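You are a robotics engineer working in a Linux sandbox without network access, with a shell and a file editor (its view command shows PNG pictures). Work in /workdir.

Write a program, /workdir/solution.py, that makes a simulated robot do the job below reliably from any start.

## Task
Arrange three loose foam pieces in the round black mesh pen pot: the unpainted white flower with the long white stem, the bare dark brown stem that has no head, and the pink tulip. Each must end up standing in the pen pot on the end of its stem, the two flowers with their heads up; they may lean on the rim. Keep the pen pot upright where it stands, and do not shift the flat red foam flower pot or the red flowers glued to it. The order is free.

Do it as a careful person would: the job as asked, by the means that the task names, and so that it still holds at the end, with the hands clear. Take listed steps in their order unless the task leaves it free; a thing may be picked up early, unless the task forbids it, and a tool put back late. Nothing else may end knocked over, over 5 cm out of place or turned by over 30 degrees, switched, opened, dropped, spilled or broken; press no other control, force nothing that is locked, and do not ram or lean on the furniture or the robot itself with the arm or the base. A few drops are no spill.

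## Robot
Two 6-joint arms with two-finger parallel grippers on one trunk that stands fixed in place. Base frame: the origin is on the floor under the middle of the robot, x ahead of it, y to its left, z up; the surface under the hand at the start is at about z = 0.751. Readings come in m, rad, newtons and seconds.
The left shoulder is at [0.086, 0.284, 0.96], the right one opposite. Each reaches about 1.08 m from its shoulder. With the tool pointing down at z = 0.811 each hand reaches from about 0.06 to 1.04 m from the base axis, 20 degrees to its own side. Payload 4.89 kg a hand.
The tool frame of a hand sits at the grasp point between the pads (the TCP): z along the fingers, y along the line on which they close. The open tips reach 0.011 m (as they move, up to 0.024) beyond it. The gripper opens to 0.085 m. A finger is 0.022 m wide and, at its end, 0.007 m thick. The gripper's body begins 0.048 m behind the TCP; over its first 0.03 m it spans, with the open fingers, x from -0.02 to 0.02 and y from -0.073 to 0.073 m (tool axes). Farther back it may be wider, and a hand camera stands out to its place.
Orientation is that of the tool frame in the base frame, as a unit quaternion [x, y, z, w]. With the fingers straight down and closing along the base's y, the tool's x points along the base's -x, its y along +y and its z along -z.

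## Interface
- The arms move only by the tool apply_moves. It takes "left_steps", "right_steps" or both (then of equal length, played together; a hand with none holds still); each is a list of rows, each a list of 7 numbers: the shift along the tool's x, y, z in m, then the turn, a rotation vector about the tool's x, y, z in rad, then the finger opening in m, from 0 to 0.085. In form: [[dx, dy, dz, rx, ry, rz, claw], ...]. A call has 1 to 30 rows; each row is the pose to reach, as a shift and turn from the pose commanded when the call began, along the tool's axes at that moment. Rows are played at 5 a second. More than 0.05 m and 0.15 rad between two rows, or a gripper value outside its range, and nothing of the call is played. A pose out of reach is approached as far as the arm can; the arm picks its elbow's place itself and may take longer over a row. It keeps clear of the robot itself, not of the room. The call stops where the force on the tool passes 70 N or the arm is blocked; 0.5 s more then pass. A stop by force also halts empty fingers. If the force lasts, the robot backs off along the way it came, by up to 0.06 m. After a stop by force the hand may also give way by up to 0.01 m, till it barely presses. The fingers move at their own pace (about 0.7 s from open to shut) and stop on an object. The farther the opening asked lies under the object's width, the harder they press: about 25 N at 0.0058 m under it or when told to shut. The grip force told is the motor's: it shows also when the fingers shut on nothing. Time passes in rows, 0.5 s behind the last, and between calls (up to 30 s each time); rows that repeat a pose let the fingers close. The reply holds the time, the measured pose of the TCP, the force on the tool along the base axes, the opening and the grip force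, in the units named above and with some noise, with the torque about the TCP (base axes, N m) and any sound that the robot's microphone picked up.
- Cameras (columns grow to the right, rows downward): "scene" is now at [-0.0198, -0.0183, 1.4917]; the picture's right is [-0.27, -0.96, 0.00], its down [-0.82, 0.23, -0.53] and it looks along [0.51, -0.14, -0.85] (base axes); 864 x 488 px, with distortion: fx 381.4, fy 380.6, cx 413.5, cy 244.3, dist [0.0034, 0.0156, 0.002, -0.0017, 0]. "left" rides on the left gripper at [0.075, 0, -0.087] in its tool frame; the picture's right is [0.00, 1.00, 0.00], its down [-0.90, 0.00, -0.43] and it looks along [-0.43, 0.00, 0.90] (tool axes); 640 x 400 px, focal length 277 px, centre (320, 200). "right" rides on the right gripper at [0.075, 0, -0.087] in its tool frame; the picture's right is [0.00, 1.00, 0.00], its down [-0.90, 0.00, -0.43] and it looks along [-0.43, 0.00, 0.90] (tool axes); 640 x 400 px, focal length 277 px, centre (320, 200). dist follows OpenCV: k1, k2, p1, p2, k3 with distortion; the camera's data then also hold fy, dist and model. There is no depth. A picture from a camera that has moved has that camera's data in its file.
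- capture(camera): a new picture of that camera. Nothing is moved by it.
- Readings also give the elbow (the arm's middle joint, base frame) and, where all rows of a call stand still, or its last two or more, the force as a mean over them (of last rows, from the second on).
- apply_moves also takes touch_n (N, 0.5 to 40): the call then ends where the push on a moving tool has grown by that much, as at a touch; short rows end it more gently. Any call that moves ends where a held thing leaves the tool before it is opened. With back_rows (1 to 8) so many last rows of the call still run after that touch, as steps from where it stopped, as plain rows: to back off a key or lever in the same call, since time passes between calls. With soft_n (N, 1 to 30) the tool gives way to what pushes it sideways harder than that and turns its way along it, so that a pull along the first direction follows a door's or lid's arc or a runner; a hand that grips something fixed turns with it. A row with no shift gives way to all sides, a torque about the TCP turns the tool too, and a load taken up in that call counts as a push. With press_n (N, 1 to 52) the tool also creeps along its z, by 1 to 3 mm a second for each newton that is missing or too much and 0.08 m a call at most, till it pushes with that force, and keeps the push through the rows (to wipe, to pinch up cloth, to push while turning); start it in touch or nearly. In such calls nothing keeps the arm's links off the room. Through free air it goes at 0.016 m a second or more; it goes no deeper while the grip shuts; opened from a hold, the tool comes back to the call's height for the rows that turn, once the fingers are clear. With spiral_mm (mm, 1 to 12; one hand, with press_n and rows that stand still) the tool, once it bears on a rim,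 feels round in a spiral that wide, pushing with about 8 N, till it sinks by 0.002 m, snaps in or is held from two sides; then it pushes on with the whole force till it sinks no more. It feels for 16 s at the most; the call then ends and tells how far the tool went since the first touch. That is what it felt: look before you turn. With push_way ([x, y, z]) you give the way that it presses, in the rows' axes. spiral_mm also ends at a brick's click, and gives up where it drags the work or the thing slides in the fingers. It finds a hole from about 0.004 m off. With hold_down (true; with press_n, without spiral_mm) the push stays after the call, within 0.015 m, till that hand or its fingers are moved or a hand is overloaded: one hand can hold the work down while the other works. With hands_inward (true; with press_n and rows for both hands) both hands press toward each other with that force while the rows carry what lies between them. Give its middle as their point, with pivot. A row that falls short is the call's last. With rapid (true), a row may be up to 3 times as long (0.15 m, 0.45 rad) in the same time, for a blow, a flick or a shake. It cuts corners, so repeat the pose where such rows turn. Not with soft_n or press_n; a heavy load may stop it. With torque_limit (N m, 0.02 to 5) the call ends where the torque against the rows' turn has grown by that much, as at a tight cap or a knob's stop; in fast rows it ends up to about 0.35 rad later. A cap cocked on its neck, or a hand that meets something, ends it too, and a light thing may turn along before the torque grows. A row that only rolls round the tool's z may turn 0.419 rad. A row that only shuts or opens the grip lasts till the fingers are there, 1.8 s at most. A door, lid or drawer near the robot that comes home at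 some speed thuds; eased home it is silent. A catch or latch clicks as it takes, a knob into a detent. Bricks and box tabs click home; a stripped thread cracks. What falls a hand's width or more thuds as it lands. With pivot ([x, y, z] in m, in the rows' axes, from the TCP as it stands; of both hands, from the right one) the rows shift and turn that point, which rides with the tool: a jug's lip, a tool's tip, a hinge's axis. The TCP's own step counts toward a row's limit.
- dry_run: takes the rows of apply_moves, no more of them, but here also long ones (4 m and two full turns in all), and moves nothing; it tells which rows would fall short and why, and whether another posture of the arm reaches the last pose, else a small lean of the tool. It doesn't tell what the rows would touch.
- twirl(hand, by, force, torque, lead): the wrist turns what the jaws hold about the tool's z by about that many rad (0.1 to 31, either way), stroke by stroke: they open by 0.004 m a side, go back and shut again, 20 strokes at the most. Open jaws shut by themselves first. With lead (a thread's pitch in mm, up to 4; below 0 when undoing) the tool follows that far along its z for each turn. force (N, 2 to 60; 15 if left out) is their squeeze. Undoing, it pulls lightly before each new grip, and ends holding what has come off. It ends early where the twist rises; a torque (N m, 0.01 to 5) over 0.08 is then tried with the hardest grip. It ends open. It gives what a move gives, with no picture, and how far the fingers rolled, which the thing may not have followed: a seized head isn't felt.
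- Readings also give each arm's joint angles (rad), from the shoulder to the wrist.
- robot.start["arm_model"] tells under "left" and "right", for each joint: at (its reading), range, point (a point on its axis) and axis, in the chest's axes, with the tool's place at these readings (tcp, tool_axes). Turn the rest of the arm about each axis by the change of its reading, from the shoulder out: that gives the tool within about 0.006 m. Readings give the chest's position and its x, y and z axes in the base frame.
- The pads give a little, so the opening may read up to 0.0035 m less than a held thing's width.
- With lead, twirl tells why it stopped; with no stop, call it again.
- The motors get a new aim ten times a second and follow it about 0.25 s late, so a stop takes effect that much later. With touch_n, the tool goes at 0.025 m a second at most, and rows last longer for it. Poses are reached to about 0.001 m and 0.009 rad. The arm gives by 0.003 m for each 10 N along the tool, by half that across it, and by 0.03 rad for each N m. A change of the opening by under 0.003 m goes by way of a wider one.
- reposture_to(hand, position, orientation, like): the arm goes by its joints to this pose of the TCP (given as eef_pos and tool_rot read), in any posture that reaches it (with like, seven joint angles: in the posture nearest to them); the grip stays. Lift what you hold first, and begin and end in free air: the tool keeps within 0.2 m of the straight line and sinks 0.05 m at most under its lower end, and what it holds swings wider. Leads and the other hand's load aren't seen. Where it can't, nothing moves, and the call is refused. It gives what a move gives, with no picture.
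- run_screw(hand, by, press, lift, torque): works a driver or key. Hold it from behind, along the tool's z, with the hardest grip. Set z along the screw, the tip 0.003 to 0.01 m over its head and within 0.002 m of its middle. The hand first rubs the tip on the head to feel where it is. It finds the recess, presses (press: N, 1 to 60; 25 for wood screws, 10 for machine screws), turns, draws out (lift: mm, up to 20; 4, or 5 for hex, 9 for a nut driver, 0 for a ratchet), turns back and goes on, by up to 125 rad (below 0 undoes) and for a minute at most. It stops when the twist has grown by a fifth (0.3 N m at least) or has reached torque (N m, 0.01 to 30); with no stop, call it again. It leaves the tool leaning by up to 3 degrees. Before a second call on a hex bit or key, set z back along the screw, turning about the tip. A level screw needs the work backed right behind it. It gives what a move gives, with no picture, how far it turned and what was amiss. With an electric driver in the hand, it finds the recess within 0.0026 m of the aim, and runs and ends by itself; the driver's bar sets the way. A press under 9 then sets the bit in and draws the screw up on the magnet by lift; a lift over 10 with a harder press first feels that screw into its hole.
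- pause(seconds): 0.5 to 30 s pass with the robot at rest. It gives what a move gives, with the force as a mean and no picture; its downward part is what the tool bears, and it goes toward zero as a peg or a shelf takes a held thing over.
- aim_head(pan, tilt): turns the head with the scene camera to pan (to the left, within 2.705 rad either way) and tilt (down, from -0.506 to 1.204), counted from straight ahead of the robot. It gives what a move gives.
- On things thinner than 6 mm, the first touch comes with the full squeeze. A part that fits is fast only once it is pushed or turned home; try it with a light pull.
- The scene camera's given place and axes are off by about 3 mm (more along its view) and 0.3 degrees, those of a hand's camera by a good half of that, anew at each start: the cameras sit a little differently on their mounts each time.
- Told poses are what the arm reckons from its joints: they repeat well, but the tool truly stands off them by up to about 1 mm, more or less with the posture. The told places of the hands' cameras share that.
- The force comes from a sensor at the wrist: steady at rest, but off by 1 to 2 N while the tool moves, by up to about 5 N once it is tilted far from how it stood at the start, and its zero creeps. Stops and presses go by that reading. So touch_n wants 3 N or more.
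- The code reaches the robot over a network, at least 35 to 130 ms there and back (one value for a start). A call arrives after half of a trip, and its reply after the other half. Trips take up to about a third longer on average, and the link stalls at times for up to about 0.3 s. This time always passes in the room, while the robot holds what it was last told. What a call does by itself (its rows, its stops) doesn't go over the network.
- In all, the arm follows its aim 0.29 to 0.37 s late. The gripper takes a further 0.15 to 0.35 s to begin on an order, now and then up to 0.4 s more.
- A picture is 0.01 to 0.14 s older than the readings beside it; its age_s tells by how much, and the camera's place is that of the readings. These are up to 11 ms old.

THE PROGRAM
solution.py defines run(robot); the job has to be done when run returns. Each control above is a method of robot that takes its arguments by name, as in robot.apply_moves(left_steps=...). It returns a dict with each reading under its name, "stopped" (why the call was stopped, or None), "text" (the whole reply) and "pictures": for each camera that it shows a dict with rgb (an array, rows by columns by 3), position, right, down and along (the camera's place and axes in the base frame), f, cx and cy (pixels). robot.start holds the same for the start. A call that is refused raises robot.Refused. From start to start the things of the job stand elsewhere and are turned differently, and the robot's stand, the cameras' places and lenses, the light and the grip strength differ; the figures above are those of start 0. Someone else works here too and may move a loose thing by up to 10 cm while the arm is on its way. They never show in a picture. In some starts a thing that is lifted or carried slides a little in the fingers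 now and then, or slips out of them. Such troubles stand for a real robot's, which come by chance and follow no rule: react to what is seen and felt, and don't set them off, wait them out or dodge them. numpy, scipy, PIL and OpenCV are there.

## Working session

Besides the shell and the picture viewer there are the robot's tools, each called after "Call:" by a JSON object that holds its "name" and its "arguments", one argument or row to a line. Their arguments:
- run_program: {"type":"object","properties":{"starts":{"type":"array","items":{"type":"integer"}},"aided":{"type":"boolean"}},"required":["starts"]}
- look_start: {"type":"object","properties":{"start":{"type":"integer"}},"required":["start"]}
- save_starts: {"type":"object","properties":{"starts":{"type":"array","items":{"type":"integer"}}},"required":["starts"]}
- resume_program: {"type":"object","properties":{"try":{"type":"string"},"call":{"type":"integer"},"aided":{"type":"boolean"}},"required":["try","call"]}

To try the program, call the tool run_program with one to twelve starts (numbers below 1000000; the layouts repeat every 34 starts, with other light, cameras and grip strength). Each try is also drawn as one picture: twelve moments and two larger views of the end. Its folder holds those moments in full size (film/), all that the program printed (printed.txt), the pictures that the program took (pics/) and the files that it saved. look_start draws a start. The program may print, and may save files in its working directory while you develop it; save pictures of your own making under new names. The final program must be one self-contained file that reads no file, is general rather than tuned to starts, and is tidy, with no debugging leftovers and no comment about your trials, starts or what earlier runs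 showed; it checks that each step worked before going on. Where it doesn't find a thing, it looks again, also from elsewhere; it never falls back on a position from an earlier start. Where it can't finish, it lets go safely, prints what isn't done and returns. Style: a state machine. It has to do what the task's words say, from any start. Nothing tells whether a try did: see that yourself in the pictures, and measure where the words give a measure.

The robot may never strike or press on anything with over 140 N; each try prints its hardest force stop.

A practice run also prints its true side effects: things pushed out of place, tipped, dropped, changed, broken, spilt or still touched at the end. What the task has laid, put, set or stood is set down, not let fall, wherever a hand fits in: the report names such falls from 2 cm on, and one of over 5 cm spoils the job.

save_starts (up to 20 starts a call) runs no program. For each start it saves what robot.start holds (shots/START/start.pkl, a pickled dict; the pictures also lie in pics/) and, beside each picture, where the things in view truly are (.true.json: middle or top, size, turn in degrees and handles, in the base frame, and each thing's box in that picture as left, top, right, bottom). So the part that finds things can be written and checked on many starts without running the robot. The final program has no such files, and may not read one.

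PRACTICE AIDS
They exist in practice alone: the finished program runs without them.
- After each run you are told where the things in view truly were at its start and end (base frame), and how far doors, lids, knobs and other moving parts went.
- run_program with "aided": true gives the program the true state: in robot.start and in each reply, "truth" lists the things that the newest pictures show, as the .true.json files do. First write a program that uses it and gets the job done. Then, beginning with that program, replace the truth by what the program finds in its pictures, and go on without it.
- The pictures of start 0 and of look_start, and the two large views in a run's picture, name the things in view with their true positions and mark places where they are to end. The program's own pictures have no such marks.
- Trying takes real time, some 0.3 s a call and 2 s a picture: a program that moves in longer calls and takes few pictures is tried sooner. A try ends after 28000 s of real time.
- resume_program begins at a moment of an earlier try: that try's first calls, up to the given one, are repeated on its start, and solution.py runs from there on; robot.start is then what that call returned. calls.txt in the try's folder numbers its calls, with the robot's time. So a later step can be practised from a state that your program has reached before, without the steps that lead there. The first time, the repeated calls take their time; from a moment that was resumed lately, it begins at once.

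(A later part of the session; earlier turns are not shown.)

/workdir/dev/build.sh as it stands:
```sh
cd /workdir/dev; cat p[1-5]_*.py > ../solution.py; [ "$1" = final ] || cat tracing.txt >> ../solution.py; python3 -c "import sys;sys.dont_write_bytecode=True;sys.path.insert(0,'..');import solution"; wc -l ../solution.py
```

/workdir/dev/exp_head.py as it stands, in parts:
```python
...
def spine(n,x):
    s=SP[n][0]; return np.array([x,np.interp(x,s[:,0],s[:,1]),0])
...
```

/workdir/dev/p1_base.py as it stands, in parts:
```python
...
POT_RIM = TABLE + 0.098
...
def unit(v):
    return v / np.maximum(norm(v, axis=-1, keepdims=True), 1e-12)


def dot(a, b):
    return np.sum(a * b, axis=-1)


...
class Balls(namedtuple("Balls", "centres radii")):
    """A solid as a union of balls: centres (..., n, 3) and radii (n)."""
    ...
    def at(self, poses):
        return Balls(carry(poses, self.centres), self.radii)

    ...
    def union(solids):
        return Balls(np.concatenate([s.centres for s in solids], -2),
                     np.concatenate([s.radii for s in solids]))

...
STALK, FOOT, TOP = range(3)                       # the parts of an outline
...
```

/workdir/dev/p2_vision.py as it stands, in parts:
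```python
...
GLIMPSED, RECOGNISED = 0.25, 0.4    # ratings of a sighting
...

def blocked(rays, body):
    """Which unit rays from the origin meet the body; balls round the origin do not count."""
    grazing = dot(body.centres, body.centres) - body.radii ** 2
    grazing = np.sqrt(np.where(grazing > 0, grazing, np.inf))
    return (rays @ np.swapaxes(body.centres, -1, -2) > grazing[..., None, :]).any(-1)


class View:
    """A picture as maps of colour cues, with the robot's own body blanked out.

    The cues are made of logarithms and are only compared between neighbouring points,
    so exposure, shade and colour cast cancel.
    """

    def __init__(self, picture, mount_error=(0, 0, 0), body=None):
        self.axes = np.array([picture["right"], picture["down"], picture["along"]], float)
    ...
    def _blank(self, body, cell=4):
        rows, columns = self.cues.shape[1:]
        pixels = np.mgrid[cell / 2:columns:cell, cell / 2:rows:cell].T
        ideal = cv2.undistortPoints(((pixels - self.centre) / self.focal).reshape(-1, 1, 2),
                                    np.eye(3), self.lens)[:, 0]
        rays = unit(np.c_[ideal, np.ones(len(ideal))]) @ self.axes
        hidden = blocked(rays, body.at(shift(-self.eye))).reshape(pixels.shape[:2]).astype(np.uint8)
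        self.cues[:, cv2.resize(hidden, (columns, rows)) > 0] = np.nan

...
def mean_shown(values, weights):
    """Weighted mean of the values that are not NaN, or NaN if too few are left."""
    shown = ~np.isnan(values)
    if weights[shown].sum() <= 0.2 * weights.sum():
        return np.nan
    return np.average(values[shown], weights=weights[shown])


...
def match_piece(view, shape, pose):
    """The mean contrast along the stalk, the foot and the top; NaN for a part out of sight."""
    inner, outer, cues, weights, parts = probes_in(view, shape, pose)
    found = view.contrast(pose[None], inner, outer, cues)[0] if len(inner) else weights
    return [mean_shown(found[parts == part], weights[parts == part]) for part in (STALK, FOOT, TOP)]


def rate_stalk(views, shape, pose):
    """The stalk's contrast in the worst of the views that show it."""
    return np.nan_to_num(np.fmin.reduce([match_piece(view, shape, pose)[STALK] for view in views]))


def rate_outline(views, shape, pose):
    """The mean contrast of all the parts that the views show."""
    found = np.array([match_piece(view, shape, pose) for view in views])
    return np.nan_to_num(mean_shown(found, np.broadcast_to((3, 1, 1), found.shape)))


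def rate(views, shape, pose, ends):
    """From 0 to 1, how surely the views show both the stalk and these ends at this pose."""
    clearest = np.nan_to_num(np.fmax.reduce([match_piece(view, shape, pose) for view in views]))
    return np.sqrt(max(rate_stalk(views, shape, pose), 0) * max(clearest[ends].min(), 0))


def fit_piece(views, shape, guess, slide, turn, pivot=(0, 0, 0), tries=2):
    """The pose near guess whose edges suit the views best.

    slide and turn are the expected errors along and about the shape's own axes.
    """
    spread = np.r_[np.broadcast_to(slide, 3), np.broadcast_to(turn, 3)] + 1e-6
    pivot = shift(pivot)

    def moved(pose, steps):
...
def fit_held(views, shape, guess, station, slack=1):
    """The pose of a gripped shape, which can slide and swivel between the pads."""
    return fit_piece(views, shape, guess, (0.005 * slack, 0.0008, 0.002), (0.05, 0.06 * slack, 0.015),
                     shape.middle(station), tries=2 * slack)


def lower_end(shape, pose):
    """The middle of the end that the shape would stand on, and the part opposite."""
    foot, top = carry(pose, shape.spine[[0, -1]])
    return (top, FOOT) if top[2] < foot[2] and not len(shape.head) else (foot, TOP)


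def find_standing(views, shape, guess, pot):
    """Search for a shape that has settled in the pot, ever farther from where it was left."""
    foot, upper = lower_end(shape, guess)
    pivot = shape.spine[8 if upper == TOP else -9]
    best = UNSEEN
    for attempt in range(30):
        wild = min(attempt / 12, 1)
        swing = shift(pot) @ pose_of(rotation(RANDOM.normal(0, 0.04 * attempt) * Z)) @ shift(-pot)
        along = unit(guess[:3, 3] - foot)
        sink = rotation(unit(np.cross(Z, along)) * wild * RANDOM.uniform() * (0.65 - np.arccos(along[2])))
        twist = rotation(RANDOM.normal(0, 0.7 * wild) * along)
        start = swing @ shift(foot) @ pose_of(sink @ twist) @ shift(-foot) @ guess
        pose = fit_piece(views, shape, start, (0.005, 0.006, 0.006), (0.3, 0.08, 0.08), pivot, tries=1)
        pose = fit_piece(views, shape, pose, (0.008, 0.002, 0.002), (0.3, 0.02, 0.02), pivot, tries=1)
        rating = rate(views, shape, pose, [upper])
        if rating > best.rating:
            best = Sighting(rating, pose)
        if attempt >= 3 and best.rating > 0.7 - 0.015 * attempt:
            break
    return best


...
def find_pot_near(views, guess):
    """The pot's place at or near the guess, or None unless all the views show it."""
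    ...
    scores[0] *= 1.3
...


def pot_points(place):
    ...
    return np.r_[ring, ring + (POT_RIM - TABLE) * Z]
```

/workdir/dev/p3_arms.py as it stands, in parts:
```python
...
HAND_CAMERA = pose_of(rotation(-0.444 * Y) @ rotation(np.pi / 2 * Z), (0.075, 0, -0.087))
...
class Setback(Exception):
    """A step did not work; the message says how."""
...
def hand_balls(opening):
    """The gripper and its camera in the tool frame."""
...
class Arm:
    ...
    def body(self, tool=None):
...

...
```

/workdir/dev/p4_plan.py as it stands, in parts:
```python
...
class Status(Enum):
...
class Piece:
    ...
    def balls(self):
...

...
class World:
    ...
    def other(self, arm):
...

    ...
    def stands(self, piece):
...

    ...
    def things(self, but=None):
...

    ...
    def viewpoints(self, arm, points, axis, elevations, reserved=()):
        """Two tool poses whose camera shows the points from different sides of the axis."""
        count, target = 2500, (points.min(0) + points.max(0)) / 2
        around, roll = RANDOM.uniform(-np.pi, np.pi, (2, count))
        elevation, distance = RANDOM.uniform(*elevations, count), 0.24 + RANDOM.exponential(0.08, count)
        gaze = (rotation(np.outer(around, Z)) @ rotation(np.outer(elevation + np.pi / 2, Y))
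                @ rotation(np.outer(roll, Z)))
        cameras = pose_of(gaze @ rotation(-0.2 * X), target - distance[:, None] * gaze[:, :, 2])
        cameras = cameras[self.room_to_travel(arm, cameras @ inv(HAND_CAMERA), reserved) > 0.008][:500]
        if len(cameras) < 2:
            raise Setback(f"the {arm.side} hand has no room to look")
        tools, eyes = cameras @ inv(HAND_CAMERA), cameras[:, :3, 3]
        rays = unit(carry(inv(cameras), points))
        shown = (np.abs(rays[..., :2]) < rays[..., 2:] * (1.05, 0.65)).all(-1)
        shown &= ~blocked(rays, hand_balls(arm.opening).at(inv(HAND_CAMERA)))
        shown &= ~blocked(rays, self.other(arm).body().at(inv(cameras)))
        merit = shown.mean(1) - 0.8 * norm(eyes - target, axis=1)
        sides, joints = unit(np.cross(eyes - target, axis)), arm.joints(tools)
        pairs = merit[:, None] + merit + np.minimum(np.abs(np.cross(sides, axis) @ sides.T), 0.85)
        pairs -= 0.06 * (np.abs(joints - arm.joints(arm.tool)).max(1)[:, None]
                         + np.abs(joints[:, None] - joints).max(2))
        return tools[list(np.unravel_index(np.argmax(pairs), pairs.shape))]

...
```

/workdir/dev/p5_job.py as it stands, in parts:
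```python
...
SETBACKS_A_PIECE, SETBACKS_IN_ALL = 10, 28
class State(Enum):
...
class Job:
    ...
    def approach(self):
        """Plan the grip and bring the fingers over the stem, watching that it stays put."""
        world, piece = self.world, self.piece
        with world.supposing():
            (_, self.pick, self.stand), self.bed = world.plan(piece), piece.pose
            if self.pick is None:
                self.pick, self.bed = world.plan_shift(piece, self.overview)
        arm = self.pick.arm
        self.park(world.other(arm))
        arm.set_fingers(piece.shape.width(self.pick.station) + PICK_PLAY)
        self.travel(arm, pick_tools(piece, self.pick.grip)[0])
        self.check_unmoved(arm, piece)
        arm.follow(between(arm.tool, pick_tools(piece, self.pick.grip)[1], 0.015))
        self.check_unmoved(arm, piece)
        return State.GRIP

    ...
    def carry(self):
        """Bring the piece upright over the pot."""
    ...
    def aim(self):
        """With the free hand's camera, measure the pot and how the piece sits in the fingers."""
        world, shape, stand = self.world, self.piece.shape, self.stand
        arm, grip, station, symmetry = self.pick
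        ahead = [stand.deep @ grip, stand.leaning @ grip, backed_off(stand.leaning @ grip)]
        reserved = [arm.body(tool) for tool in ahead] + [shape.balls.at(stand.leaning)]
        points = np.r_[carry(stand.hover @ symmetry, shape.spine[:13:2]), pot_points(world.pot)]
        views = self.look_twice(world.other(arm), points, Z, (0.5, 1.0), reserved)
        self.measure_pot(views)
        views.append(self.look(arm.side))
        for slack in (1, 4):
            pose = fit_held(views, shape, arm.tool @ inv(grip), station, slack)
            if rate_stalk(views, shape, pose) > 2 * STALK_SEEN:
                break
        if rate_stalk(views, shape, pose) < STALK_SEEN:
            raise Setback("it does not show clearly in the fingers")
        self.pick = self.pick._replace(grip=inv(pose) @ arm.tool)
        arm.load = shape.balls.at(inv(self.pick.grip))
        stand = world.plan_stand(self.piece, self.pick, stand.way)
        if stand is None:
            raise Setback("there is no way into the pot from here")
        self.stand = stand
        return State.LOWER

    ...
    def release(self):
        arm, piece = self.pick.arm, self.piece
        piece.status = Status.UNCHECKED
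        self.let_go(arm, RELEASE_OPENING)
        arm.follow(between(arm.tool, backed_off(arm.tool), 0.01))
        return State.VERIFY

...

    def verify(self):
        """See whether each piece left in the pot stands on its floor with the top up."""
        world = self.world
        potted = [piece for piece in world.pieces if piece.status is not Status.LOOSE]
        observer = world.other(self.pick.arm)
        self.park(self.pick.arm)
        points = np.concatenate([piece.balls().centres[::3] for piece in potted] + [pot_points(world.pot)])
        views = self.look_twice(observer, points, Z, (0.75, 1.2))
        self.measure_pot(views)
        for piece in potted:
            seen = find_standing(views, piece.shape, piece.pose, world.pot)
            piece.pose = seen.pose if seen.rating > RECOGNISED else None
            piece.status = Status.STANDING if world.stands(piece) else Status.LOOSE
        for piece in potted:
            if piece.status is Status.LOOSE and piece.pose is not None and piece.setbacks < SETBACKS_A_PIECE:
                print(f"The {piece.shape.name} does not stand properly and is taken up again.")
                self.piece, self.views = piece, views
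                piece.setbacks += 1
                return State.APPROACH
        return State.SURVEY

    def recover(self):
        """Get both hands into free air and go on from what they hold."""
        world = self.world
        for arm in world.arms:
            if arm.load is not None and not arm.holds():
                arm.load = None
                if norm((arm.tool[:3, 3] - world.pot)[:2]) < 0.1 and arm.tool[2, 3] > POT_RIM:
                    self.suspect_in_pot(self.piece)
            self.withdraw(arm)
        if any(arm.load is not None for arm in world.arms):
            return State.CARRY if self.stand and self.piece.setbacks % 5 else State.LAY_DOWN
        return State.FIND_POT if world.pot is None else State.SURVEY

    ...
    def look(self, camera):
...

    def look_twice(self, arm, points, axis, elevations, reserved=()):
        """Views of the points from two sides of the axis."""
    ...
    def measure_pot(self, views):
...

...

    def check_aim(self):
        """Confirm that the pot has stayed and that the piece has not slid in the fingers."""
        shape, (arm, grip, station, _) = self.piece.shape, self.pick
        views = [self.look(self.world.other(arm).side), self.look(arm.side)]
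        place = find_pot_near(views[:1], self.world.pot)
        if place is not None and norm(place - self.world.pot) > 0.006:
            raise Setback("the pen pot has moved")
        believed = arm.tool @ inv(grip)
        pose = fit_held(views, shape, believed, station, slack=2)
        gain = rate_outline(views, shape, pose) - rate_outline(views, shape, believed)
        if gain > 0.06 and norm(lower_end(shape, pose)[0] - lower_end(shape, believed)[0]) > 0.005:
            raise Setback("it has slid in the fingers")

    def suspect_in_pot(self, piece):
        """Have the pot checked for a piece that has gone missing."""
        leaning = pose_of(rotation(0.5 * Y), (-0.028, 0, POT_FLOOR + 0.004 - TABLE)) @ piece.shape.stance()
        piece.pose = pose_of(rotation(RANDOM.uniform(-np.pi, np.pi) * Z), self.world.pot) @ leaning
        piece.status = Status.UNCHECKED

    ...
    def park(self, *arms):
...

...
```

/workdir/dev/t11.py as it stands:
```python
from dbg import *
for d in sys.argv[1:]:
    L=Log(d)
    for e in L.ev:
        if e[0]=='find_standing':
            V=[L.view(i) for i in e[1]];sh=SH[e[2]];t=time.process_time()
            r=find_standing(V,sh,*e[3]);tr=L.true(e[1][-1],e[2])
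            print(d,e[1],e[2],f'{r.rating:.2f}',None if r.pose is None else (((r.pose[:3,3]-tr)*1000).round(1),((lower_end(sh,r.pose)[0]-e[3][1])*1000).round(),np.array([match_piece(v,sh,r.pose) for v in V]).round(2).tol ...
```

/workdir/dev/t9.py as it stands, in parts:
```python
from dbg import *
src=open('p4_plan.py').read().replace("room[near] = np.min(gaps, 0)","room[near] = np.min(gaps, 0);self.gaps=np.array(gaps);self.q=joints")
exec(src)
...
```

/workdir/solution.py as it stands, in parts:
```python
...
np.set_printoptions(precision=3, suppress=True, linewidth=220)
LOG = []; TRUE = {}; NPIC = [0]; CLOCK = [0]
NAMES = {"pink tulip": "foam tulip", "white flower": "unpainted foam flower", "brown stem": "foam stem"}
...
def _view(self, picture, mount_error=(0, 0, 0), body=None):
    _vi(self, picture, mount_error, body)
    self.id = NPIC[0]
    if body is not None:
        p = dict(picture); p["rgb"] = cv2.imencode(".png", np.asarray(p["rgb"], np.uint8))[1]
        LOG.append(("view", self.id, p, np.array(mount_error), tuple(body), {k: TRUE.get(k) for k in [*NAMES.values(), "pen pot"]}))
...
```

View /workdir/dev/z.png

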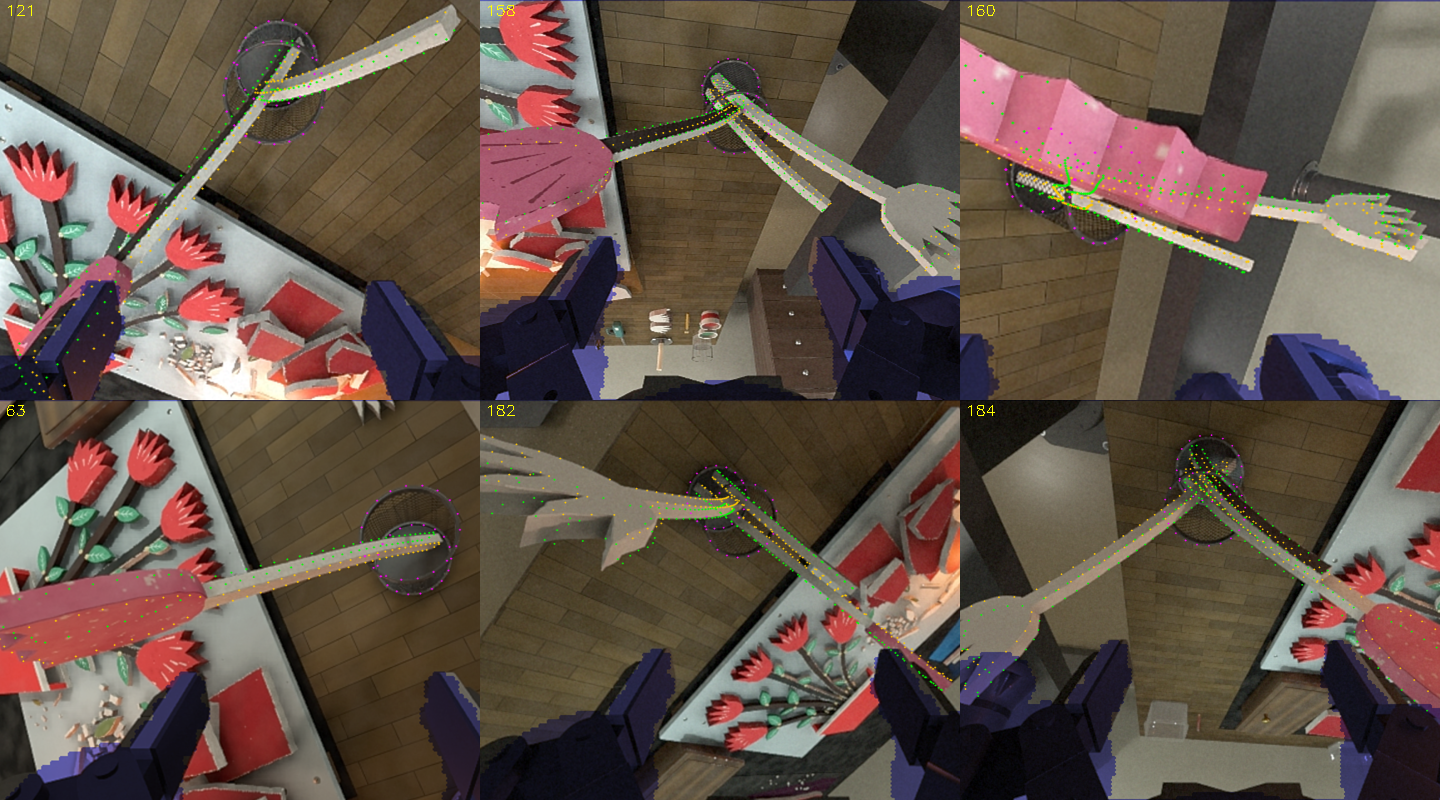

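```bash
cd /workdir/dev; cat > ed.py <<'EOF'
def sub(f, a, b):
    f='/workdir/dev/'+f; s=open(f).read(); assert s.count(a)==1,(f,a,s.count(a)); open(f,'w').write(s.replace(a,b))
def span(f, a, z, b):
    """replace from the start of a up to (not including) z"""
    f='/workdir/dev/'+f; s=open(f).read(); assert s.count(a)==1,(f,a,s.count(a)); i=s.index(a); j=s.index(z,i+len(a)); open(f,'w').write(s[:i]+b+s[j:])
EOF
python3 - <<'EOF'
from ed import *
span('p2_vision.py','def blocked(','class View','''def blocked(sights, body):
    """Which lines from the origin meet the body on their way; balls round the origin do not count."""
    grazing = dot(body.centres, body.centres) - body.radii ** 2
    grazing = np.sqrt(np.where(grazing > 0, grazing, np.inf))
    along = unit(sights) @ np.swapaxes(body.centres, -1, -2)
    return ((along > grazing[..., None, :]) & (along < norm(sights, axis=-1, keepdims=True) - 0.03)).any(-1)


''')
sub('p2_vision.py','''        rays = unit(np.c_[ideal, np.ones(len(ideal))]) @ self.axes
        hidden = blocked(rays, body''','''        sights = np.c_[ideal, np.ones(len(ideal))] @ self.axes
        hidden = blocked(sights, body''')
span('p4_plan.py','        rays = unit(carry(inv(cameras), points))','        sides, joints','''        sights = carry(inv(cameras), points)
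        shown = (np.abs(sights[..., :2]) < sights[..., 2:] * (1.05, 0.65)).all(-1) & (sights[..., 2] > 0.16)
        shown &= ~blocked(sights, hand_balls(arm.opening).at(inv(HAND_CAMERA)))
        shown &= ~blocked(sights, Balls.union([self.other(arm).body(), self.things()]).at(inv(cameras)))
        merit = 1.5 * shown.mean(1) - 0.8 * norm(eyes - target, axis=1)
''')
span('p2_vision.py','def rate_stalk(','def fit_piece','''def rate_outline(views, shape, pose):
    """The mean contrast of all the parts that the views show."""
    found = np.array([match_piece(view, shape, pose) for view in views])
    return np.nan_to_num(mean_shown(found, np.broadcast_to((3, 1, 1), found.shape)))


def rate(views, shape, pose, ends, blend):
    """From 0 to 1, how surely the views show both the stalk and these ends at this pose."""
    found = np.array([match_piece(view, shape, pose) for view in views])
    stalks = [max(stalk, 0) for stalk in found[:, STALK] if not np.isnan(stalk)]
    return np.sqrt(blend(stalks or [0]) * np.fmax.reduce(found, initial=0)[ends].min())


''')
sub('p2_vision.py','rate(views, shape, pose, ends)\n            if rating','rate(views, shape, pose, ends, min)\n            if rating')
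sub('p2_vision.py','rate(views, shape, pose, [upper])','rate(views, shape, pose, [upper], np.mean)')
span('p5_job.py','        for slack in (1, 4):','        self.pick = self.pick._replace','''        pose = max((fit_held(views, shape, arm.tool @ inv(grip), station, slack) for slack in (1, 4)),
                   key=lambda fitted: rate_outline(views, shape, fitted))
        if rate(views, shape, pose, [lower_end(shape, pose)[1]], np.mean) < RECOGNISED:
            raise Setback("it does not show clearly in the fingers")
''')
sub('p2_vision.py','''    """The middle of the end that the shape would stand on, and the part opposite."""
    foot, top = carry(pose, shape.spine[[0, -1]])
    return (top, FOOT) if top[2] < foot[2] and not len(shape.head) else (foot, TOP)''','''    """The end that the shape would stand on: its middle and which part it is."""
    foot, top = carry(pose, shape.spine[[0, -1]])
    return (top, TOP) if top[2] < foot[2] and not len(shape.head) else (foot, FOOT)''')
sub('p2_vision.py','''    foot, upper = lower_end(shape, guess)
    pivot = shape.spine[8 if upper == TOP else -9]
''','''    foot, lower = lower_end(shape, guess)
    upper, pivot = (TOP, shape.spine[8]) if lower == FOOT else (FOOT, shape.spine[-9])
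''')
sub('p5_job.py','points, Z, (0.5, 1.0), reserved','points, Z, (0.65, 1.05), reserved')
span('p5_job.py','    def check_aim(','    def suspect_in_pot','''    def check_aim(self):
        """Confirm that the pot has stayed and that the piece has not slid in the fingers."""
        shape, (arm, grip, station, _) = self.piece.shape, self.pick
        views = [self.look(self.world.other(arm).side), self.look(arm.side)]
        place = find_pot_near(views[:1], self.world.pot)
        if place is not None and norm(place - self.world.pot) > 0.006:
            raise Setback("the pen pot has moved")
        believed = arm.tool @ inv(grip)
        pose = fit_held(views, shape, believed, station, slack=2)
        gain = rate_outline(views, shape, pose) - rate_outline(views, shape, believed)
        foot = lower_end(shape, believed)[0]
        slide = (lower_end(shape, pose)[0] - foot) * (1, 1, 0.7 * (foot[2] > POT_RIM))
        if gain > 0.08 and norm(slide) > 0.006:
            raise Setback("it has slid in the fingers")

''')
sub('p5_job.py','''        arm, piece = self.pick.arm, self.piece
        piece.status = Status.UNCHECKED
        self.let_go''','''        arm = self.pick.arm
        for piece in self.world.pieces:
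            if piece is self.piece or piece.status is Status.STANDING:
                piece.status = Status.UNCHECKED
        self.let_go''')
span('p5_job.py','    def verify(','    def recover(','''    def verify(self):
        """See whether each piece left in the pot stands on its floor with the top up."""
        world, arm = self.world, self.pick.arm
        doubtful = [piece for piece in world.pieces if piece.status is Status.UNCHECKED]
        astray = {}
        for observer in (world.other(arm), arm, world.other(arm)):
            self.park(world.other(observer))
            points = np.concatenate([piece.balls().centres[::2] for piece in doubtful] + [pot_points(world.pot)])
            views = self.look_twice(observer, points, Z, (0.7, 1.15))
            self.measure_pot(views)
            for piece in doubtful:
                seen = find_standing(views, piece.shape, piece.pose, world.pot)
                if seen.rating > RECOGNISED:
                    piece.pose, astray[piece] = seen.pose, views
                    if world.stands(piece):
                        piece.status = Status.STANDING
            doubtful = [piece for piece in doubtful if piece.status is Status.UNCHECKED]
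            if not doubtful:
                return State.SURVEY
        for piece in doubtful:
            print(f"VERIFY ({piece.shape.name}): it is not seen standing in the pot")
            piece.status, piece.pose = Status.LOOSE, piece.pose if piece in astray else None
            piece.setbacks += 1
        for piece in doubtful:
            if piece in astray and piece.setbacks < SETBACKS_A_PIECE:
                self.piece, self.views = piece, astray[piece]
                return State.APPROACH
        return State.SURVEY

''')
# tracing to file
s=open('tracing.txt').read()
s=s.replace('LOG = [];','''import builtins
_TF = open("trace.txt", "w", buffering=1)
def tprint(*a): builtins.print(*a, file=_TF)
def print(*a): builtins.print(*a); tprint("!!", *a)
LOG = [];''',1)
head,tail=s.split('LOG = [];',1)
tail=tail.replace(' print(',' tprint(').replace('".png", np.asarray(p["rgb"], np.uint8))','".png", np.asarray(p["rgb"], np.uint8))')
open('tracing.txt','w').write(head+'LOG = [];'+tail)
EOF
bash build.sh; python3 t11.py 007_start1 | cut -c1-60; df -h /workdir | tail -1
```

```text
1466 ../solution.py
007_start1 [79, 81] brown stem 0.85 (array([-0.8,  2.3, -5.7
007_start1 [119, 121] pink tulip 0.68 (array([2.1, 3.2, 4.6]
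007_start1 [119, 121] brown stem 0.79 (array([-0.5,  1.4, -4
007_start1 [158, 160] pink tulip 0.70 (array([ 6.7,  8.5, -4
007_start1 [158, 160] white flower 0.47 (array([ 1.7,  1.7, 
007_start1 [158, 160] brown stem 0.86 (array([-2.9,  5.8, -6
/dev/vda        252G  1.8G   80G   3% /
```

Call:
{"name": "run_program", "arguments": {
  "starts": [19,8,11,2,12,31,35,6],
  "aided": true
}}

```text
start 19: the program ran to its end; ended at 368 s after 146 calls; force stops 0; side effects: none; picture: runs/008_start19/film.png
truly, at the start (base frame, m): unpainted foam flower middle [0.284, -0.206, 0.755], turned 173.0 degrees; pen pot top [0.431, 0.145, 0.754], turned -157.0 degrees; foam stem middle [0.303, 0.311, 0.755], turned -93.0 degrees; foam tulip middle [0.648, 0.004, 0.799], turned 89.0 degrees; foam offcut middle [0.629, 0.351, 0.819], turned 96.0 degrees; foam offcut middle [0.728, 0.357, 0.828], turned 121.0 degrees; foam offcut middle [0.654, 0.329, 0.81], turned 144.0 degrees; foam bar middle [0.681, 0.428, 0.795], turned 29.0 degrees; foam offcut middle [0.642, 0.417, 0.786], turned 65.0 degrees; foam scrap middle [0.689, 0.407, 0.793], turned 102.0 degrees; foam offcut middle [0.73, 0.338, 0.806], turned 101.0 degrees; foam offcut middle [0.742, 0.348, 0.79], turned 55.0 degrees; foam offcut middle [0.672, 0.229, 0.823], turned 94.0 degrees; hot glue stick middle [0.793, 0.432, 0.785], turned 121.0 degrees; foam offcut middle [0.628, 0.233, 0.789], turned 3.0 degrees; candle stub middle [0.831, 0.407, 0.801], turned 90.0 degrees
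truly, at the end (base frame, m): unpainted foam flower middle [0.361, 0.134, 0.892], turned 47.0 degrees; foam stem middle [0.465, 0.13, 0.849], turned 178.0 degrees; foam tulip middle [0.516, 0.144, 0.891], turned 7.0 degrees; pencil middle [0.45, -0.74, 0.754], turned 96.0 degrees; scrap tub middle [0.34, -0.66, 0.785], turned 90.0 degrees; foam sheet offcut middle [0.624, 0.582, 0.766], turned 102.0 degrees; pot of red poster paint middle [0.3, 0.81, 0.771], turned 90.0 degrees; foam sheet offcut middle [0.688, 0.643, 0.758], turned 50.0 degrees; flat paint brush middle [0.375, 0.89, 0.755], turned 92.0 degrees; wooden box lid middle [0.65, -0.426, 0.819], turned to -0.0 degrees (shut 0.0, open 100.0); pot of green poster paint middle [0.3, 0.9, 0.771], turned 90.0 degrees; foam offcut middle [0.642, 0.417, 0.786], turned 65.0 degrees; long gas lighter middle [0.641, 0.998, 0.76], turned 90.0 degrees; foam bar middle [0.681, 0.428, 0.795], turned 29.0 degrees; wooden box middle [0.65, -0.426, 0.781], turned 85.0 degrees; foam scrap middle [0.689, 0.407, 0.793], turned 102.0 degrees
truly, parts that move: wooden box lid turns from 0 (shut) to 100 (open) degrees: -0 at the start, -0 to -0 on the way, -0 at the end
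All three pieces stand in the pen pot.

start 8: the program ran to its end; ended at 823 s after 219 calls; force stops 0; side effects: none; picture: runs/008_start8/film.png
truly, at the start (base frame, m): unpainted foam flower middle [0.342, -0.272, 0.755], turned 136.0 degrees; foam stem middle [0.398, 0.549, 0.755], turned 53.0 degrees; foam tulip middle [0.648, 0.004, 0.799], turned 89.0 degrees; foam offcut middle [0.629, 0.351, 0.819], turned 96.0 degrees; foam offcut middle [0.728, 0.357, 0.828], turned 121.0 degrees; foam offcut middle [0.654, 0.329, 0.81], turned 144.0 degrees; foam bar middle [0.681, 0.428, 0.795], turned 29.0 degrees; foam offcut middle [0.642, 0.417, 0.786], turned 65.0 degrees; foam scrap middle [0.689, 0.407, 0.793], turned 102.0 degrees; foam offcut middle [0.73, 0.338, 0.806], turned 101.0 degrees; foam flower middle [0.761, -0.123, 0.791], turned 90.0 degrees; foam flower middle [0.759, -0.045, 0.791], turned 90.0 degrees; foam offcut middle [0.672, 0.229, 0.823], turned 94.0 degrees; foam offcut middle [0.742, 0.348, 0.79], turned 55.0 degrees; foam flower middle [0.756, 0.033, 0.791], turned 90.0 degrees; foam offcut middle [0.628, 0.233, 0.789], turned 3.0 degrees
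truly, at the end (base frame, m): unpainted foam flower middle [0.344, -0.272, 0.755], turned 136.0 degrees; pen pot top [0.313, 0.058, 0.754], turned -38.0 degrees; foam stem middle [0.398, 0.549, 0.755], turned 53.0 degrees; foam tulip middle [0.399, 0.062, 0.891], turned 7.0 degrees; pencil middle [0.45, -0.74, 0.754], turned 96.0 degrees; scrap tub middle [0.34, -0.66, 0.785], turned 90.0 degrees; foam sheet offcut middle [0.624, 0.582, 0.766], turned 102.0 degrees; pot of red poster paint middle [0.3, 0.81, 0.771], turned 90.0 degrees; foam sheet offcut middle [0.688, 0.643, 0.758], turned 50.0 degrees; flat paint brush middle [0.375, 0.89, 0.755], turned 92.0 degrees; wooden box lid middle [0.65, -0.426, 0.819], turned to -0.0 degrees (shut 0.0, open 100.0); pot of green poster paint middle [0.3, 0.9, 0.771], turned 90.0 degrees; foam offcut middle [0.642, 0.417, 0.786], turned 65.0 degrees; long gas lighter middle [0.641, 0.998, 0.76], turned 90.0 degrees; foam bar middle [0.681, 0.428, 0.795], turned 29.0 degrees; wooden box middle [0.65, -0.426, 0.781], turned 85.0 degrees
truly, parts that move: wooden box lid turns from 0 (shut) to 100 (open) degrees: -0 at the start, -0 to -0 on the way, -0 at the end; lighter trigger slides from 0 (shut) to 9 (open) mm: -0 at the start, -0 to -0 on the way, -0 at the end
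INSPECT (brown stem): a closer look does not show it there
INSPECT (brown stem): a closer look does not show it there
INSPECT (brown stem): a closer look does not show it there
INSPECT (brown stem): a closer look does not show it there
INSPECT (brown stem): a closer look does not show it there
INSPECT (brown stem): a closer look does not show it there
INSPECT (brown stem): a closer look does not show it there
INSPECT (white flower): a closer look does not show it there
INSPECT (white flower): a closer look does not show it there
INSPECT (white flower): a closer look does not show it there
INSPECT (white flower): a closer look does not show it there
INSPECT (white flower): a closer look does not show it there
INSPECT (white flower): a closer look does not show it there
INSPECT (brown stem): a closer look does not show it there
INSPECT (white flower): a closer look does not show it there
INSPECT (white flower): a closer look does not show it there
APPROACH (white flower): it has been moved
LOWER (white flower): it has slid in the fingers
INSPECT (brown stem): a closer look does not show it there
APPROACH (brown stem): it lies where neither hand can take it
Not done. Not seen standing in the pen pot: white flower, brown stem.

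start 11: the program ran to its end; ended at 1185 s after 374 calls; force stops 0; side effects: none; picture: runs/008_start11/film.png
truly, at the start (base frame, m): unpainted foam flower middle [0.4, -0.304, 0.755], turned 128.0 degrees; pen pot top [0.369, -0.084, 0.754], turned 151.0 degrees; foam stem middle [0.415, 0.242, 0.755], turned -43.0 degrees; foam tulip middle [0.698, -0.096, 0.799], turned 89.0 degrees; foam offcut middle [0.722, 0.129, 0.823], turned 94.0 degrees; foam offcut middle [0.679, 0.251, 0.819], turned 96.0 degrees; foam offcut middle [0.704, 0.229, 0.81], turned 144.0 degrees; foam offcut middle [0.678, 0.133, 0.789], turned 3.0 degrees; foam offcut middle [0.731, 0.122, 0.806], turned 67.0 degrees; foam offcut middle [0.778, 0.257, 0.828], turned 121.0 degrees; foam flower middle [0.811, -0.223, 0.791], turned 90.0 degrees; foam offcut middle [0.78, 0.238, 0.806], turned 101.0 degrees; wooden box lid middle [0.7, -0.526, 0.819], turned to -0.0 degrees (shut 0.0, open 100.0); foam offcut middle [0.692, 0.317, 0.786], turned 65.0 degrees; foam scrap middle [0.739, 0.307, 0.793], turned 102.0 degrees; foam leaf middle [0.806, 0.16, 0.786], turned 177.0 degrees
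truly, at the end (base frame, m): unpainted foam flower middle [0.4, -0.304, 0.755], turned 128.0 degrees; pen pot top [0.369, -0.084, 0.754], turned 151.0 degrees; foam stem middle [0.415, 0.24, 0.755], turned -46.0 degrees; foam tulip middle [0.443, -0.126, 0.891], turned -27.0 degrees; unpainted foam flower head middle [0.519, 0.711, 0.759], turned 104.0 degrees; scrap tub middle [0.39, -0.76, 0.785], turned 90.0 degrees; unpainted foam flower head middle [0.519, 0.81, 0.759], turned 74.0 degrees; pencil middle [0.5, -0.84, 0.754], turned 96.0 degrees; wooden box lid middle [0.7, -0.526, 0.819], turned to -0.0 degrees (shut 0.0, open 100.0); tumbler middle [0.36, 0.91, 0.796], turned 90.0 degrees; long gas lighter middle [0.691, 0.898, 0.76], turned 90.0 degrees; lighter child lock middle [0.658, 0.871, 0.76], slid to -0.0 (shut 0.0, open 0.006); wooden box middle [0.7, -0.526, 0.781], turned 85.0 degrees; lighter trigger middle [0.698, 0.852, 0.76], slid to -0.0 (shut 0.0, open 0.009); foam sheet offcut middle [0.674, 0.482, 0.766], turned 102.0 degrees; foam sheet offcut middle [0.738, 0.543, 0.758], turned 50.0 degrees
truly, parts that move: wooden box lid turns from 0 (shut) to 100 (open) degrees: -0 at the start, -0 to -0 on the way, -0 at the end; lighter child lock slides from 0 (shut) to 6 (open) mm: -0 at the start, -0 to -0 on the way, -0 at the end; lighter trigger slides from 0 (shut) to 9 (open) mm: -0 at the start, -0 to -0 on the way, -0 at the end
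white flower): a closer look does not show it there
INSPECT (white flower): a closer look does not show it there
INSPECT (white flower): a closer look does not show it there
APPROACH (white flower): it lies where neither hand can take it
INSPECT (white flower): a closer look does not show it there
INSPECT (white flower): a closer look does not show it there
INSPECT (white flower): a closer look does not show it there
INSPECT (white flower): a closer look does not show it there
GRIP (brown stem): it slipped out of the fingers
GRIP (brown stem): the right arm stopped short (stopped in row 7 (right hand): the force on the tool changed by as much as was asked; the commanded pose now lies on the row's line, as far along as the tool got)
GRIP (brown stem): the right arm stopped short (stopped in row 7 (right hand): the force on the tool changed by as much as was asked; the commanded pose now lies on the row's line, as far along as the tool got)
GRIP (brown stem): the right arm stopped short (stopped in row 7 (right hand): the force on the tool changed by as much as was asked; the commanded pose now lies on the row's line, as far along as the tool got)
GRIP (brown stem): the right arm stopped short (stopped in row 8 (right hand): the force on the tool changed by as much as was asked; the commanded pose now lies on the row's line, as far along as the tool got)
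GRIP (brown stem): the right arm stopped short (stopped in row 7 (right hand): the force on the tool changed by as much as was asked; the commanded pose now lies on the row's line, as far along as the tool got)
GRIP (brown stem): the right arm stopped short (stopped in row 7 (right hand): the force on the tool changed by as much as was asked; the commanded pose now lies on the row's line, as far along as the tool got)
GRIP (brown stem): the right arm stopped short (stopped in row 8 (right hand): the force on the tool changed by as much as was asked; the commanded pose now lies on the row's line, as far along as the tool got)
GRIP (brown stem): the right arm stopped short (stopped in row 7 (right hand): the force on the tool changed by as much as was asked; the commanded pose now lies on the row's line, as far along as the tool got)
GRIP (brown stem): the right arm stopped short (stopped in row 7 (right hand): the force on the tool changed by as much as was asked; the commanded pose now lies on the row's line, as far along as the tool got)
Not done. Not seen standing in the pen pot: white flower, brown stem.

start 2: the program ran to its end; ended at 398 s after 169 calls; force stops 0; side effects: none; picture: runs/008_start2/film.png
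truly, at the start (base frame, m): unpainted foam flower middle [0.466, -0.215, 0.756], turned -143.0 degrees; pen pot top [0.497, 0.22, 0.754], turned 166.0 degrees; foam stem middle [0.391, 0.153, 0.755], turned -91.0 degrees; foam tulip middle [0.698, 0.004, 0.799], turned 89.0 degrees; foam offcut middle [0.722, 0.228, 0.823], turned 94.0 degrees; foam offcut middle [0.679, 0.351, 0.819], turned 96.0 degrees; foam offcut middle [0.678, 0.233, 0.789], turned 2.0 degrees; pen pot middle [0.497, 0.22, 0.799], turned 166.0 degrees; foam offcut middle [0.704, 0.328, 0.81], turned 144.0 degrees; foam offcut middle [0.731, 0.222, 0.806], turned 67.0 degrees; foam offcut middle [0.778, 0.357, 0.828], turned 121.0 degrees; foam offcut middle [0.78, 0.338, 0.806], turned 101.0 degrees; foam offcut middle [0.692, 0.417, 0.786], turned 65.0 degrees; foam scrap middle [0.74, 0.407, 0.793], turned 102.0 degrees; foam bar middle [0.731, 0.428, 0.795], turned 29.0 degrees; foam leaf middle [0.806, 0.26, 0.786], turned 177.0 degrees
truly, at the end (base frame, m): unpainted foam flower middle [0.431, 0.2, 0.897], turned 32.0 degrees; foam stem middle [0.533, 0.213, 0.847], turned -1.0 degrees; foam tulip middle [0.584, 0.22, 0.891], turned 2.0 degrees; scrap tub middle [0.39, -0.66, 0.785], turned 90.0 degrees; pencil middle [0.5, -0.74, 0.754], turned 96.0 degrees; unpainted foam flower head middle [0.52, 0.811, 0.759], turned 104.0 degrees; pot of red poster paint middle [0.35, 0.81, 0.771], turned 90.0 degrees; foam sheet offcut middle [0.674, 0.581, 0.766], turned 102.0 degrees; flat paint brush middle [0.425, 0.89, 0.755], turned 92.0 degrees; unpainted foam flower head middle [0.519, 0.91, 0.759], turned 74.0 degrees; pot of green poster paint middle [0.35, 0.9, 0.771], turned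 90.0 degrees; foam sheet offcut middle [0.738, 0.642, 0.758], turned 50.0 degrees; wooden box lid middle [0.7, -0.426, 0.819], turned to -0.0 degrees (shut 0.0, open 100.0); tumbler middle [0.36, 1.01, 0.796], turned 90.0 degrees; foam offcut middle [0.692, 0.417, 0.786], turned 65.0 degrees; long gas lighter middle [0.691, 0.997, 0.76], turned 90.0 degrees
truly, parts that move: wooden box lid turns from 0 (shut) to 100 (open) degrees: -0 at the start, -0 to -0 on the way, -0 at the end; lighter trigger slides from 0 (shut) to 9 (open) mm: -0 at the start, -0 to -0 on the way, -0 at the end
LOWER (brown stem): it has slid in the fingers
LOWER (white flower): it has slid in the fingers
LOWER (white flower): it has slid in the fingers
LOWER (white flower): it has slid in the fingers
All three pieces stand in the pen pot.

start 12: the program ran to its end; ended at 569 s after 258 calls; force stops 0; side effects: none; picture: runs/008_start12/film.png
truly, at the start (base frame, m): unpainted foam flower middle [0.391, -0.361, 0.755], turned -150.0 degrees; foam stem middle [0.429, 0.168, 0.755], turned -98.0 degrees; foam tulip middle [0.698, -0.096, 0.799], turned 89.0 degrees; foam offcut middle [0.679, 0.251, 0.819], turned 96.0 degrees; foam offcut middle [0.722, 0.128, 0.823], turned 94.0 degrees; foam offcut middle [0.704, 0.228, 0.81], turned 144.0 degrees; foam offcut middle [0.678, 0.133, 0.789], turned 2.0 degrees; foam offcut middle [0.731, 0.122, 0.806], turned 67.0 degrees; wooden box lid middle [0.7, -0.526, 0.819], turned to -0.0 degrees (shut 0.0, open 100.0); foam offcut middle [0.778, 0.257, 0.828], turned 121.0 degrees; foam offcut middle [0.78, 0.238, 0.806], turned 101.0 degrees; foam offcut middle [0.692, 0.317, 0.786], turned 65.0 degrees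; foam scrap middle [0.74, 0.307, 0.793], turned 102.0 degrees; foam bar middle [0.731, 0.328, 0.795], turned 29.0 degrees; foam offcut middle [0.792, 0.248, 0.79], turned 55.0 degrees; foam leaf middle [0.806, 0.16, 0.786], turned 177.0 degrees
truly, at the end (base frame, m): unpainted foam flower middle [0.257, 0.087, 0.892], turned -29.0 degrees; pen pot top [0.328, 0.091, 0.754], turned -124.0 degrees; foam stem middle [0.361, 0.076, 0.849], turned 138.0 degrees; foam tulip middle [0.387, 0.029, 0.891], turned -49.0 degrees; scrap tub middle [0.39, -0.76, 0.785], turned 90.0 degrees; unpainted foam flower head middle [0.52, 0.711, 0.759], turned 104.0 degrees; unpainted foam flower head middle [0.519, 0.81, 0.759], turned 74.0 degrees; pencil middle [0.5, -0.84, 0.754], turned 96.0 degrees; wooden box lid middle [0.7, -0.526, 0.819], turned to -0.0 degrees (shut 0.0, open 100.0); tumbler middle [0.36, 0.91, 0.796], turned 90.0 degrees; long gas lighter middle [0.691, 0.897, 0.76], turned 90.0 degrees; wooden box middle [0.7, -0.526, 0.781], turned 85.0 degrees; lighter trigger middle [0.698, 0.851, 0.76], slid to -0.0 (shut 0.0, open 0.009); foam sheet offcut middle [0.674, 0.481, 0.766], turned 102.0 degrees; foam sheet offcut middle [0.738, 0.542, 0.758], turned 50.0 degrees
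truly, parts that move: wooden box lid turns from 0 (shut) to 100 (open) degrees: -0 at the start, -0 to -0 on the way, -0 at the end; lighter trigger slides from 0 (shut) to 9 (open) mm: -0 at the start, -0 to -0 on the way, -0 at the end; lighter child lock slides from 0 (shut) to 6 (open) mm: -0 at the start, -0 to -0 on the way, -0 at the end
LOWER (white flower): it has slid in the fingers
LOWER (white flower): it has slid in the fingers
LOWER (white flower): it has slid in the fingers
LOWER (white flower): it has slid in the fingers
LOWER (white flower): it has slid in the fingers
LOWER (white flower): it has slid in the fingers
LOWER (white flower): it has slid in the fingers
LOWER (white flower): it has slid in the fingers
All three pieces stand in the pen pot.

start 31: the program ran to its end; ended at 550 s after 193 calls; force stops 0; side effects: none; picture: runs/008_start31/film.png
truly, at the start (base frame, m): unpainted foam flower middle [0.452, -0.034, 0.755], turned 174.0 degrees; foam stem middle [0.396, 0.446, 0.755], turned 33.0 degrees; foam tulip middle [0.648, -0.046, 0.799], turned 89.0 degrees; foam offcut middle [0.629, 0.301, 0.819], turned 96.0 degrees; foam offcut middle [0.642, 0.367, 0.786], turned 65.0 degrees; foam bar middle [0.681, 0.378, 0.795], turned 29.0 degrees; foam scrap middle [0.69, 0.357, 0.793], turned 102.0 degrees; foam offcut middle [0.654, 0.278, 0.81], turned 144.0 degrees; foam offcut middle [0.728, 0.307, 0.828], turned 121.0 degrees; foam flower middle [0.759, -0.096, 0.791], turned 90.0 degrees; foam flower middle [0.761, -0.174, 0.791], turned 90.0 degrees; foam sheet offcut middle [0.624, 0.531, 0.766], turned 102.0 degrees; foam flower middle [0.756, -0.017, 0.791], turned 90.0 degrees; foam offcut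 middle [0.73, 0.288, 0.806], turned 101.0 degrees; foam offcut middle [0.742, 0.298, 0.79], turned 55.0 degrees; hot glue stick middle [0.794, 0.381, 0.785], turned 121.0 degrees
truly, at the end (base frame, m): unpainted foam flower middle [0.358, -0.002, 0.885], turned 177.0 degrees; foam stem middle [0.409, 0.515, 0.755], turned 36.0 degrees; foam tulip middle [0.2, 0.029, 0.893], turned 167.0 degrees; scrap tub middle [0.34, -0.71, 0.785], turned 90.0 degrees; pencil middle [0.45, -0.79, 0.754], turned 96.0 degrees; pot of red poster paint middle [0.3, 0.76, 0.771], turned 90.0 degrees; foam sheet offcut middle [0.624, 0.531, 0.766], turned 102.0 degrees; wooden box lid middle [0.65, -0.476, 0.819], turned to -0.0 degrees (shut 0.0, open 100.0); pot of green poster paint middle [0.3, 0.85, 0.771], turned 90.0 degrees; foam sheet offcut middle [0.688, 0.592, 0.758], turned 50.0 degrees; long gas lighter middle [0.641, 0.947, 0.76], turned 90.0 degrees; wooden box middle [0.65, -0.476, 0.781], turned 85.0 degrees; lighter trigger middle [0.648, 0.901, 0.76], slid to -0.0 (shut 0.0, open 0.009); candle snuffer middle [0.722, 0.954, 0.767], turned 91.0 degrees; foam offcut middle [0.642, 0.367, 0.786], turned 65.0 degrees
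truly, parts that move: wooden box lid turns from 0 (shut) to 100 (open) degrees: -0 at the start, -0 to -0 on the way, -0 at the end; lighter trigger slides from 0 (shut) to 9 (open) mm: -0 at the start, -0 to -0 on the way, -0 at the end
INSPECT (brown stem): a closer look does not show it there
LOWER (white flower): it has slid in the fingers
INSPECT (brown stem): a closer look does not show it there
INSPECT (brown stem): a closer look does not show it there
INSPECT (brown stem): a closer look does not show it there
LOWER (pink tulip): it has slid in the fingers
INSPECT (brown stem): a closer look does not show it there
GRIP (brown stem): the right arm stopped short (stopped in row 9 (right hand): the force on the tool changed by as much as was asked; the commanded pose now lies on the row's line, as far along as the tool got)
INSPECT (brown stem): a closer look does not show it there
APPROACH (brown stem): it has been moved
APPROACH (brown stem): it has been moved
INSPECT (brown stem): a closer look does not show it there
Not done. Not seen standing in the pen pot: brown stem.

start 35: the program ran to its end; ended at 309 s after 125 calls; force stops 0; side effects: none; picture: runs/008_start35/film.png
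truly, at the start (base frame, m): unpainted foam flower middle [0.398, -0.238, 0.755], turned -136.0 degrees; pen pot top [0.414, 0.008, 0.754], turned 103.0 degrees; foam stem middle [0.37, 0.2, 0.755], turned -16.0 degrees; foam tulip middle [0.698, 0.004, 0.799], turned 89.0 degrees; foam offcut middle [0.722, 0.228, 0.823], turned 94.0 degrees; foam offcut middle [0.731, 0.222, 0.806], turned 67.0 degrees; foam offcut middle [0.678, 0.233, 0.789], turned 2.0 degrees; wooden box lid middle [0.7, -0.426, 0.819], turned to -0.0 degrees (shut 0.0, open 100.0); foam offcut middle [0.679, 0.351, 0.819], turned 96.0 degrees; foam offcut middle [0.704, 0.328, 0.81], turned 144.0 degrees; foam offcut middle [0.778, 0.357, 0.828], turned 121.0 degrees; wooden box middle [0.7, -0.426, 0.781], turned 85.0 degrees; foam flower middle [0.835, 0.084, 0.791], turned 90.0 degrees; foam leaf middle [0.797, 0.167, 0.785], turned 126.0 degrees; foam offcut middle [0.78, 0.338, 0.806], turned 101.0 degrees; foam leaf middle [0.806, 0.26, 0.786], turned 177.0 degrees
truly, at the end (base frame, m): unpainted foam flower middle [0.361, -0.03, 0.906], turned 34.0 degrees; pen pot top [0.413, 0.007, 0.754], turned 103.0 degrees; foam stem middle [0.385, 0.029, 0.849], turned 152.0 degrees; foam tulip middle [0.487, -0.018, 0.9], turned -55.0 degrees; scrap tub middle [0.39, -0.66, 0.785], turned 90.0 degrees; pencil middle [0.5, -0.74, 0.754], turned 96.0 degrees; unpainted foam flower head middle [0.52, 0.811, 0.759], turned 104.0 degrees; pot of red poster paint middle [0.35, 0.81, 0.771], turned 90.0 degrees; foam sheet offcut middle [0.674, 0.581, 0.766], turned 102.0 degrees; flat paint brush middle [0.425, 0.89, 0.755], turned 92.0 degrees; unpainted foam flower head middle [0.519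, 0.91, 0.759], turned 74.0 degrees; pot of green poster paint middle [0.35, 0.9, 0.771], turned 90.0 degrees; foam sheet offcut middle [0.738, 0.642, 0.758], turned 50.0 degrees; wooden box lid middle [0.7, -0.426, 0.819], turned to -0.0 degrees (shut 0.0, open 100.0); tumbler middle [0.36, 1.01, 0.796], turned 90.0 degrees; foam offcut middle [0.692, 0.417, 0.786], turned 65.0 degrees
truly, parts that move: wooden box lid turns from 0 (shut) to 100 (open) degrees: -0 at the start, -0 to -0 on the way, -0 at the end; lighter trigger slides from 0 (shut) to 9 (open) mm: -0 at the start, -0 to -0 on the way, -0 at the end
All three pieces stand in the pen pot.

start 6: the program ran to its end; ended at 355 s after 156 calls; force stops 0; side effects: none; picture: runs/008_start6/film.png
truly, at the start (base frame, m): unpainted foam flower middle [0.34, -0.177, 0.755], turned 5.0 degrees; pen pot top [0.425, 0.083, 0.754], turned 152.0 degrees; foam stem middle [0.446, 0.183, 0.755], turned 6.0 degrees; foam tulip middle [0.698, -0.046, 0.799], turned 89.0 degrees; foam offcut middle [0.679, 0.301, 0.819], turned 96.0 degrees; foam offcut middle [0.704, 0.278, 0.81], turned 144.0 degrees; foam offcut middle [0.722, 0.178, 0.823], turned 94.0 degrees; foam offcut middle [0.678, 0.183, 0.789], turned 2.0 degrees; foam offcut middle [0.692, 0.367, 0.786], turned 65.0 degrees; foam offcut middle [0.778, 0.307, 0.828], turned 121.0 degrees; foam offcut middle [0.731, 0.172, 0.806], turned 67.0 degrees; foam bar middle [0.731, 0.378, 0.795], turned 29.0 degrees; foam scrap middle [0.74, 0.357, 0.793], turned 102.0 degrees; pen pot middle [0.425, 0.083, 0.799], turned 152.0 degrees; foam offcut middle [0.78, 0.288, 0.806], turned 101.0 degrees; foam flower middle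 [0.811, -0.174, 0.791], turned 90.0 degrees
truly, at the end (base frame, m): unpainted foam flower middle [0.353, 0.103, 0.891], turned -14.0 degrees; pen pot top [0.425, 0.083, 0.754], turned 152.0 degrees; foam stem middle [0.461, 0.086, 0.848], turned -7.0 degrees; foam tulip middle [0.511, 0.067, 0.892], turned -13.0 degrees; scrap tub middle [0.39, -0.71, 0.785], turned 90.0 degrees; unpainted foam flower head middle [0.52, 0.761, 0.759], turned 104.0 degrees; pencil middle [0.5, -0.79, 0.754], turned 96.0 degrees; pot of green poster paint middle [0.35, 0.85, 0.771], turned 90.0 degrees; foam sheet offcut middle [0.674, 0.531, 0.766], turned 102.0 degrees; wooden box lid middle [0.7, -0.476, 0.819], turned to -0.0 degrees (shut 0.0, open 100.0); long gas lighter middle [0.691, 0.947, 0.76], turned 90.0 degrees; lighter child lock middle [0.658, 0.921, 0.76], slid to -0.0 (shut 0.0, open 0.006); foam sheet offcut middle [0.738, 0.592, 0.758], turned 50.0 degrees; wooden box middle [0.7, -0.476, 0.781], turned 85.0 degrees; lighter trigger middle [0.698, 0.901, 0.76], slid to -0.0 (shut 0.0, open 0.009)
truly, parts that move: wooden box lid turns from 0 (shut) to 100 (open) degrees: -0 at the start, -0 to -0 on the way, -0 at the end; lighter child lock slides from 0 (shut) to 6 (open) mm: -0 at the start, -0 to -0 on the way, -0 at the end; lighter trigger slides from 0 (shut) to 9 (open) mm: -0 at the start, -0 to -0 on the way, -0 at the end
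LOWER (pink tulip): it has slid in the fingers
LOWER (pink tulip): it has slid in the fingers
LOWER (white flower): it has slid in the fingers
All three pieces stand in the pen pot.
```

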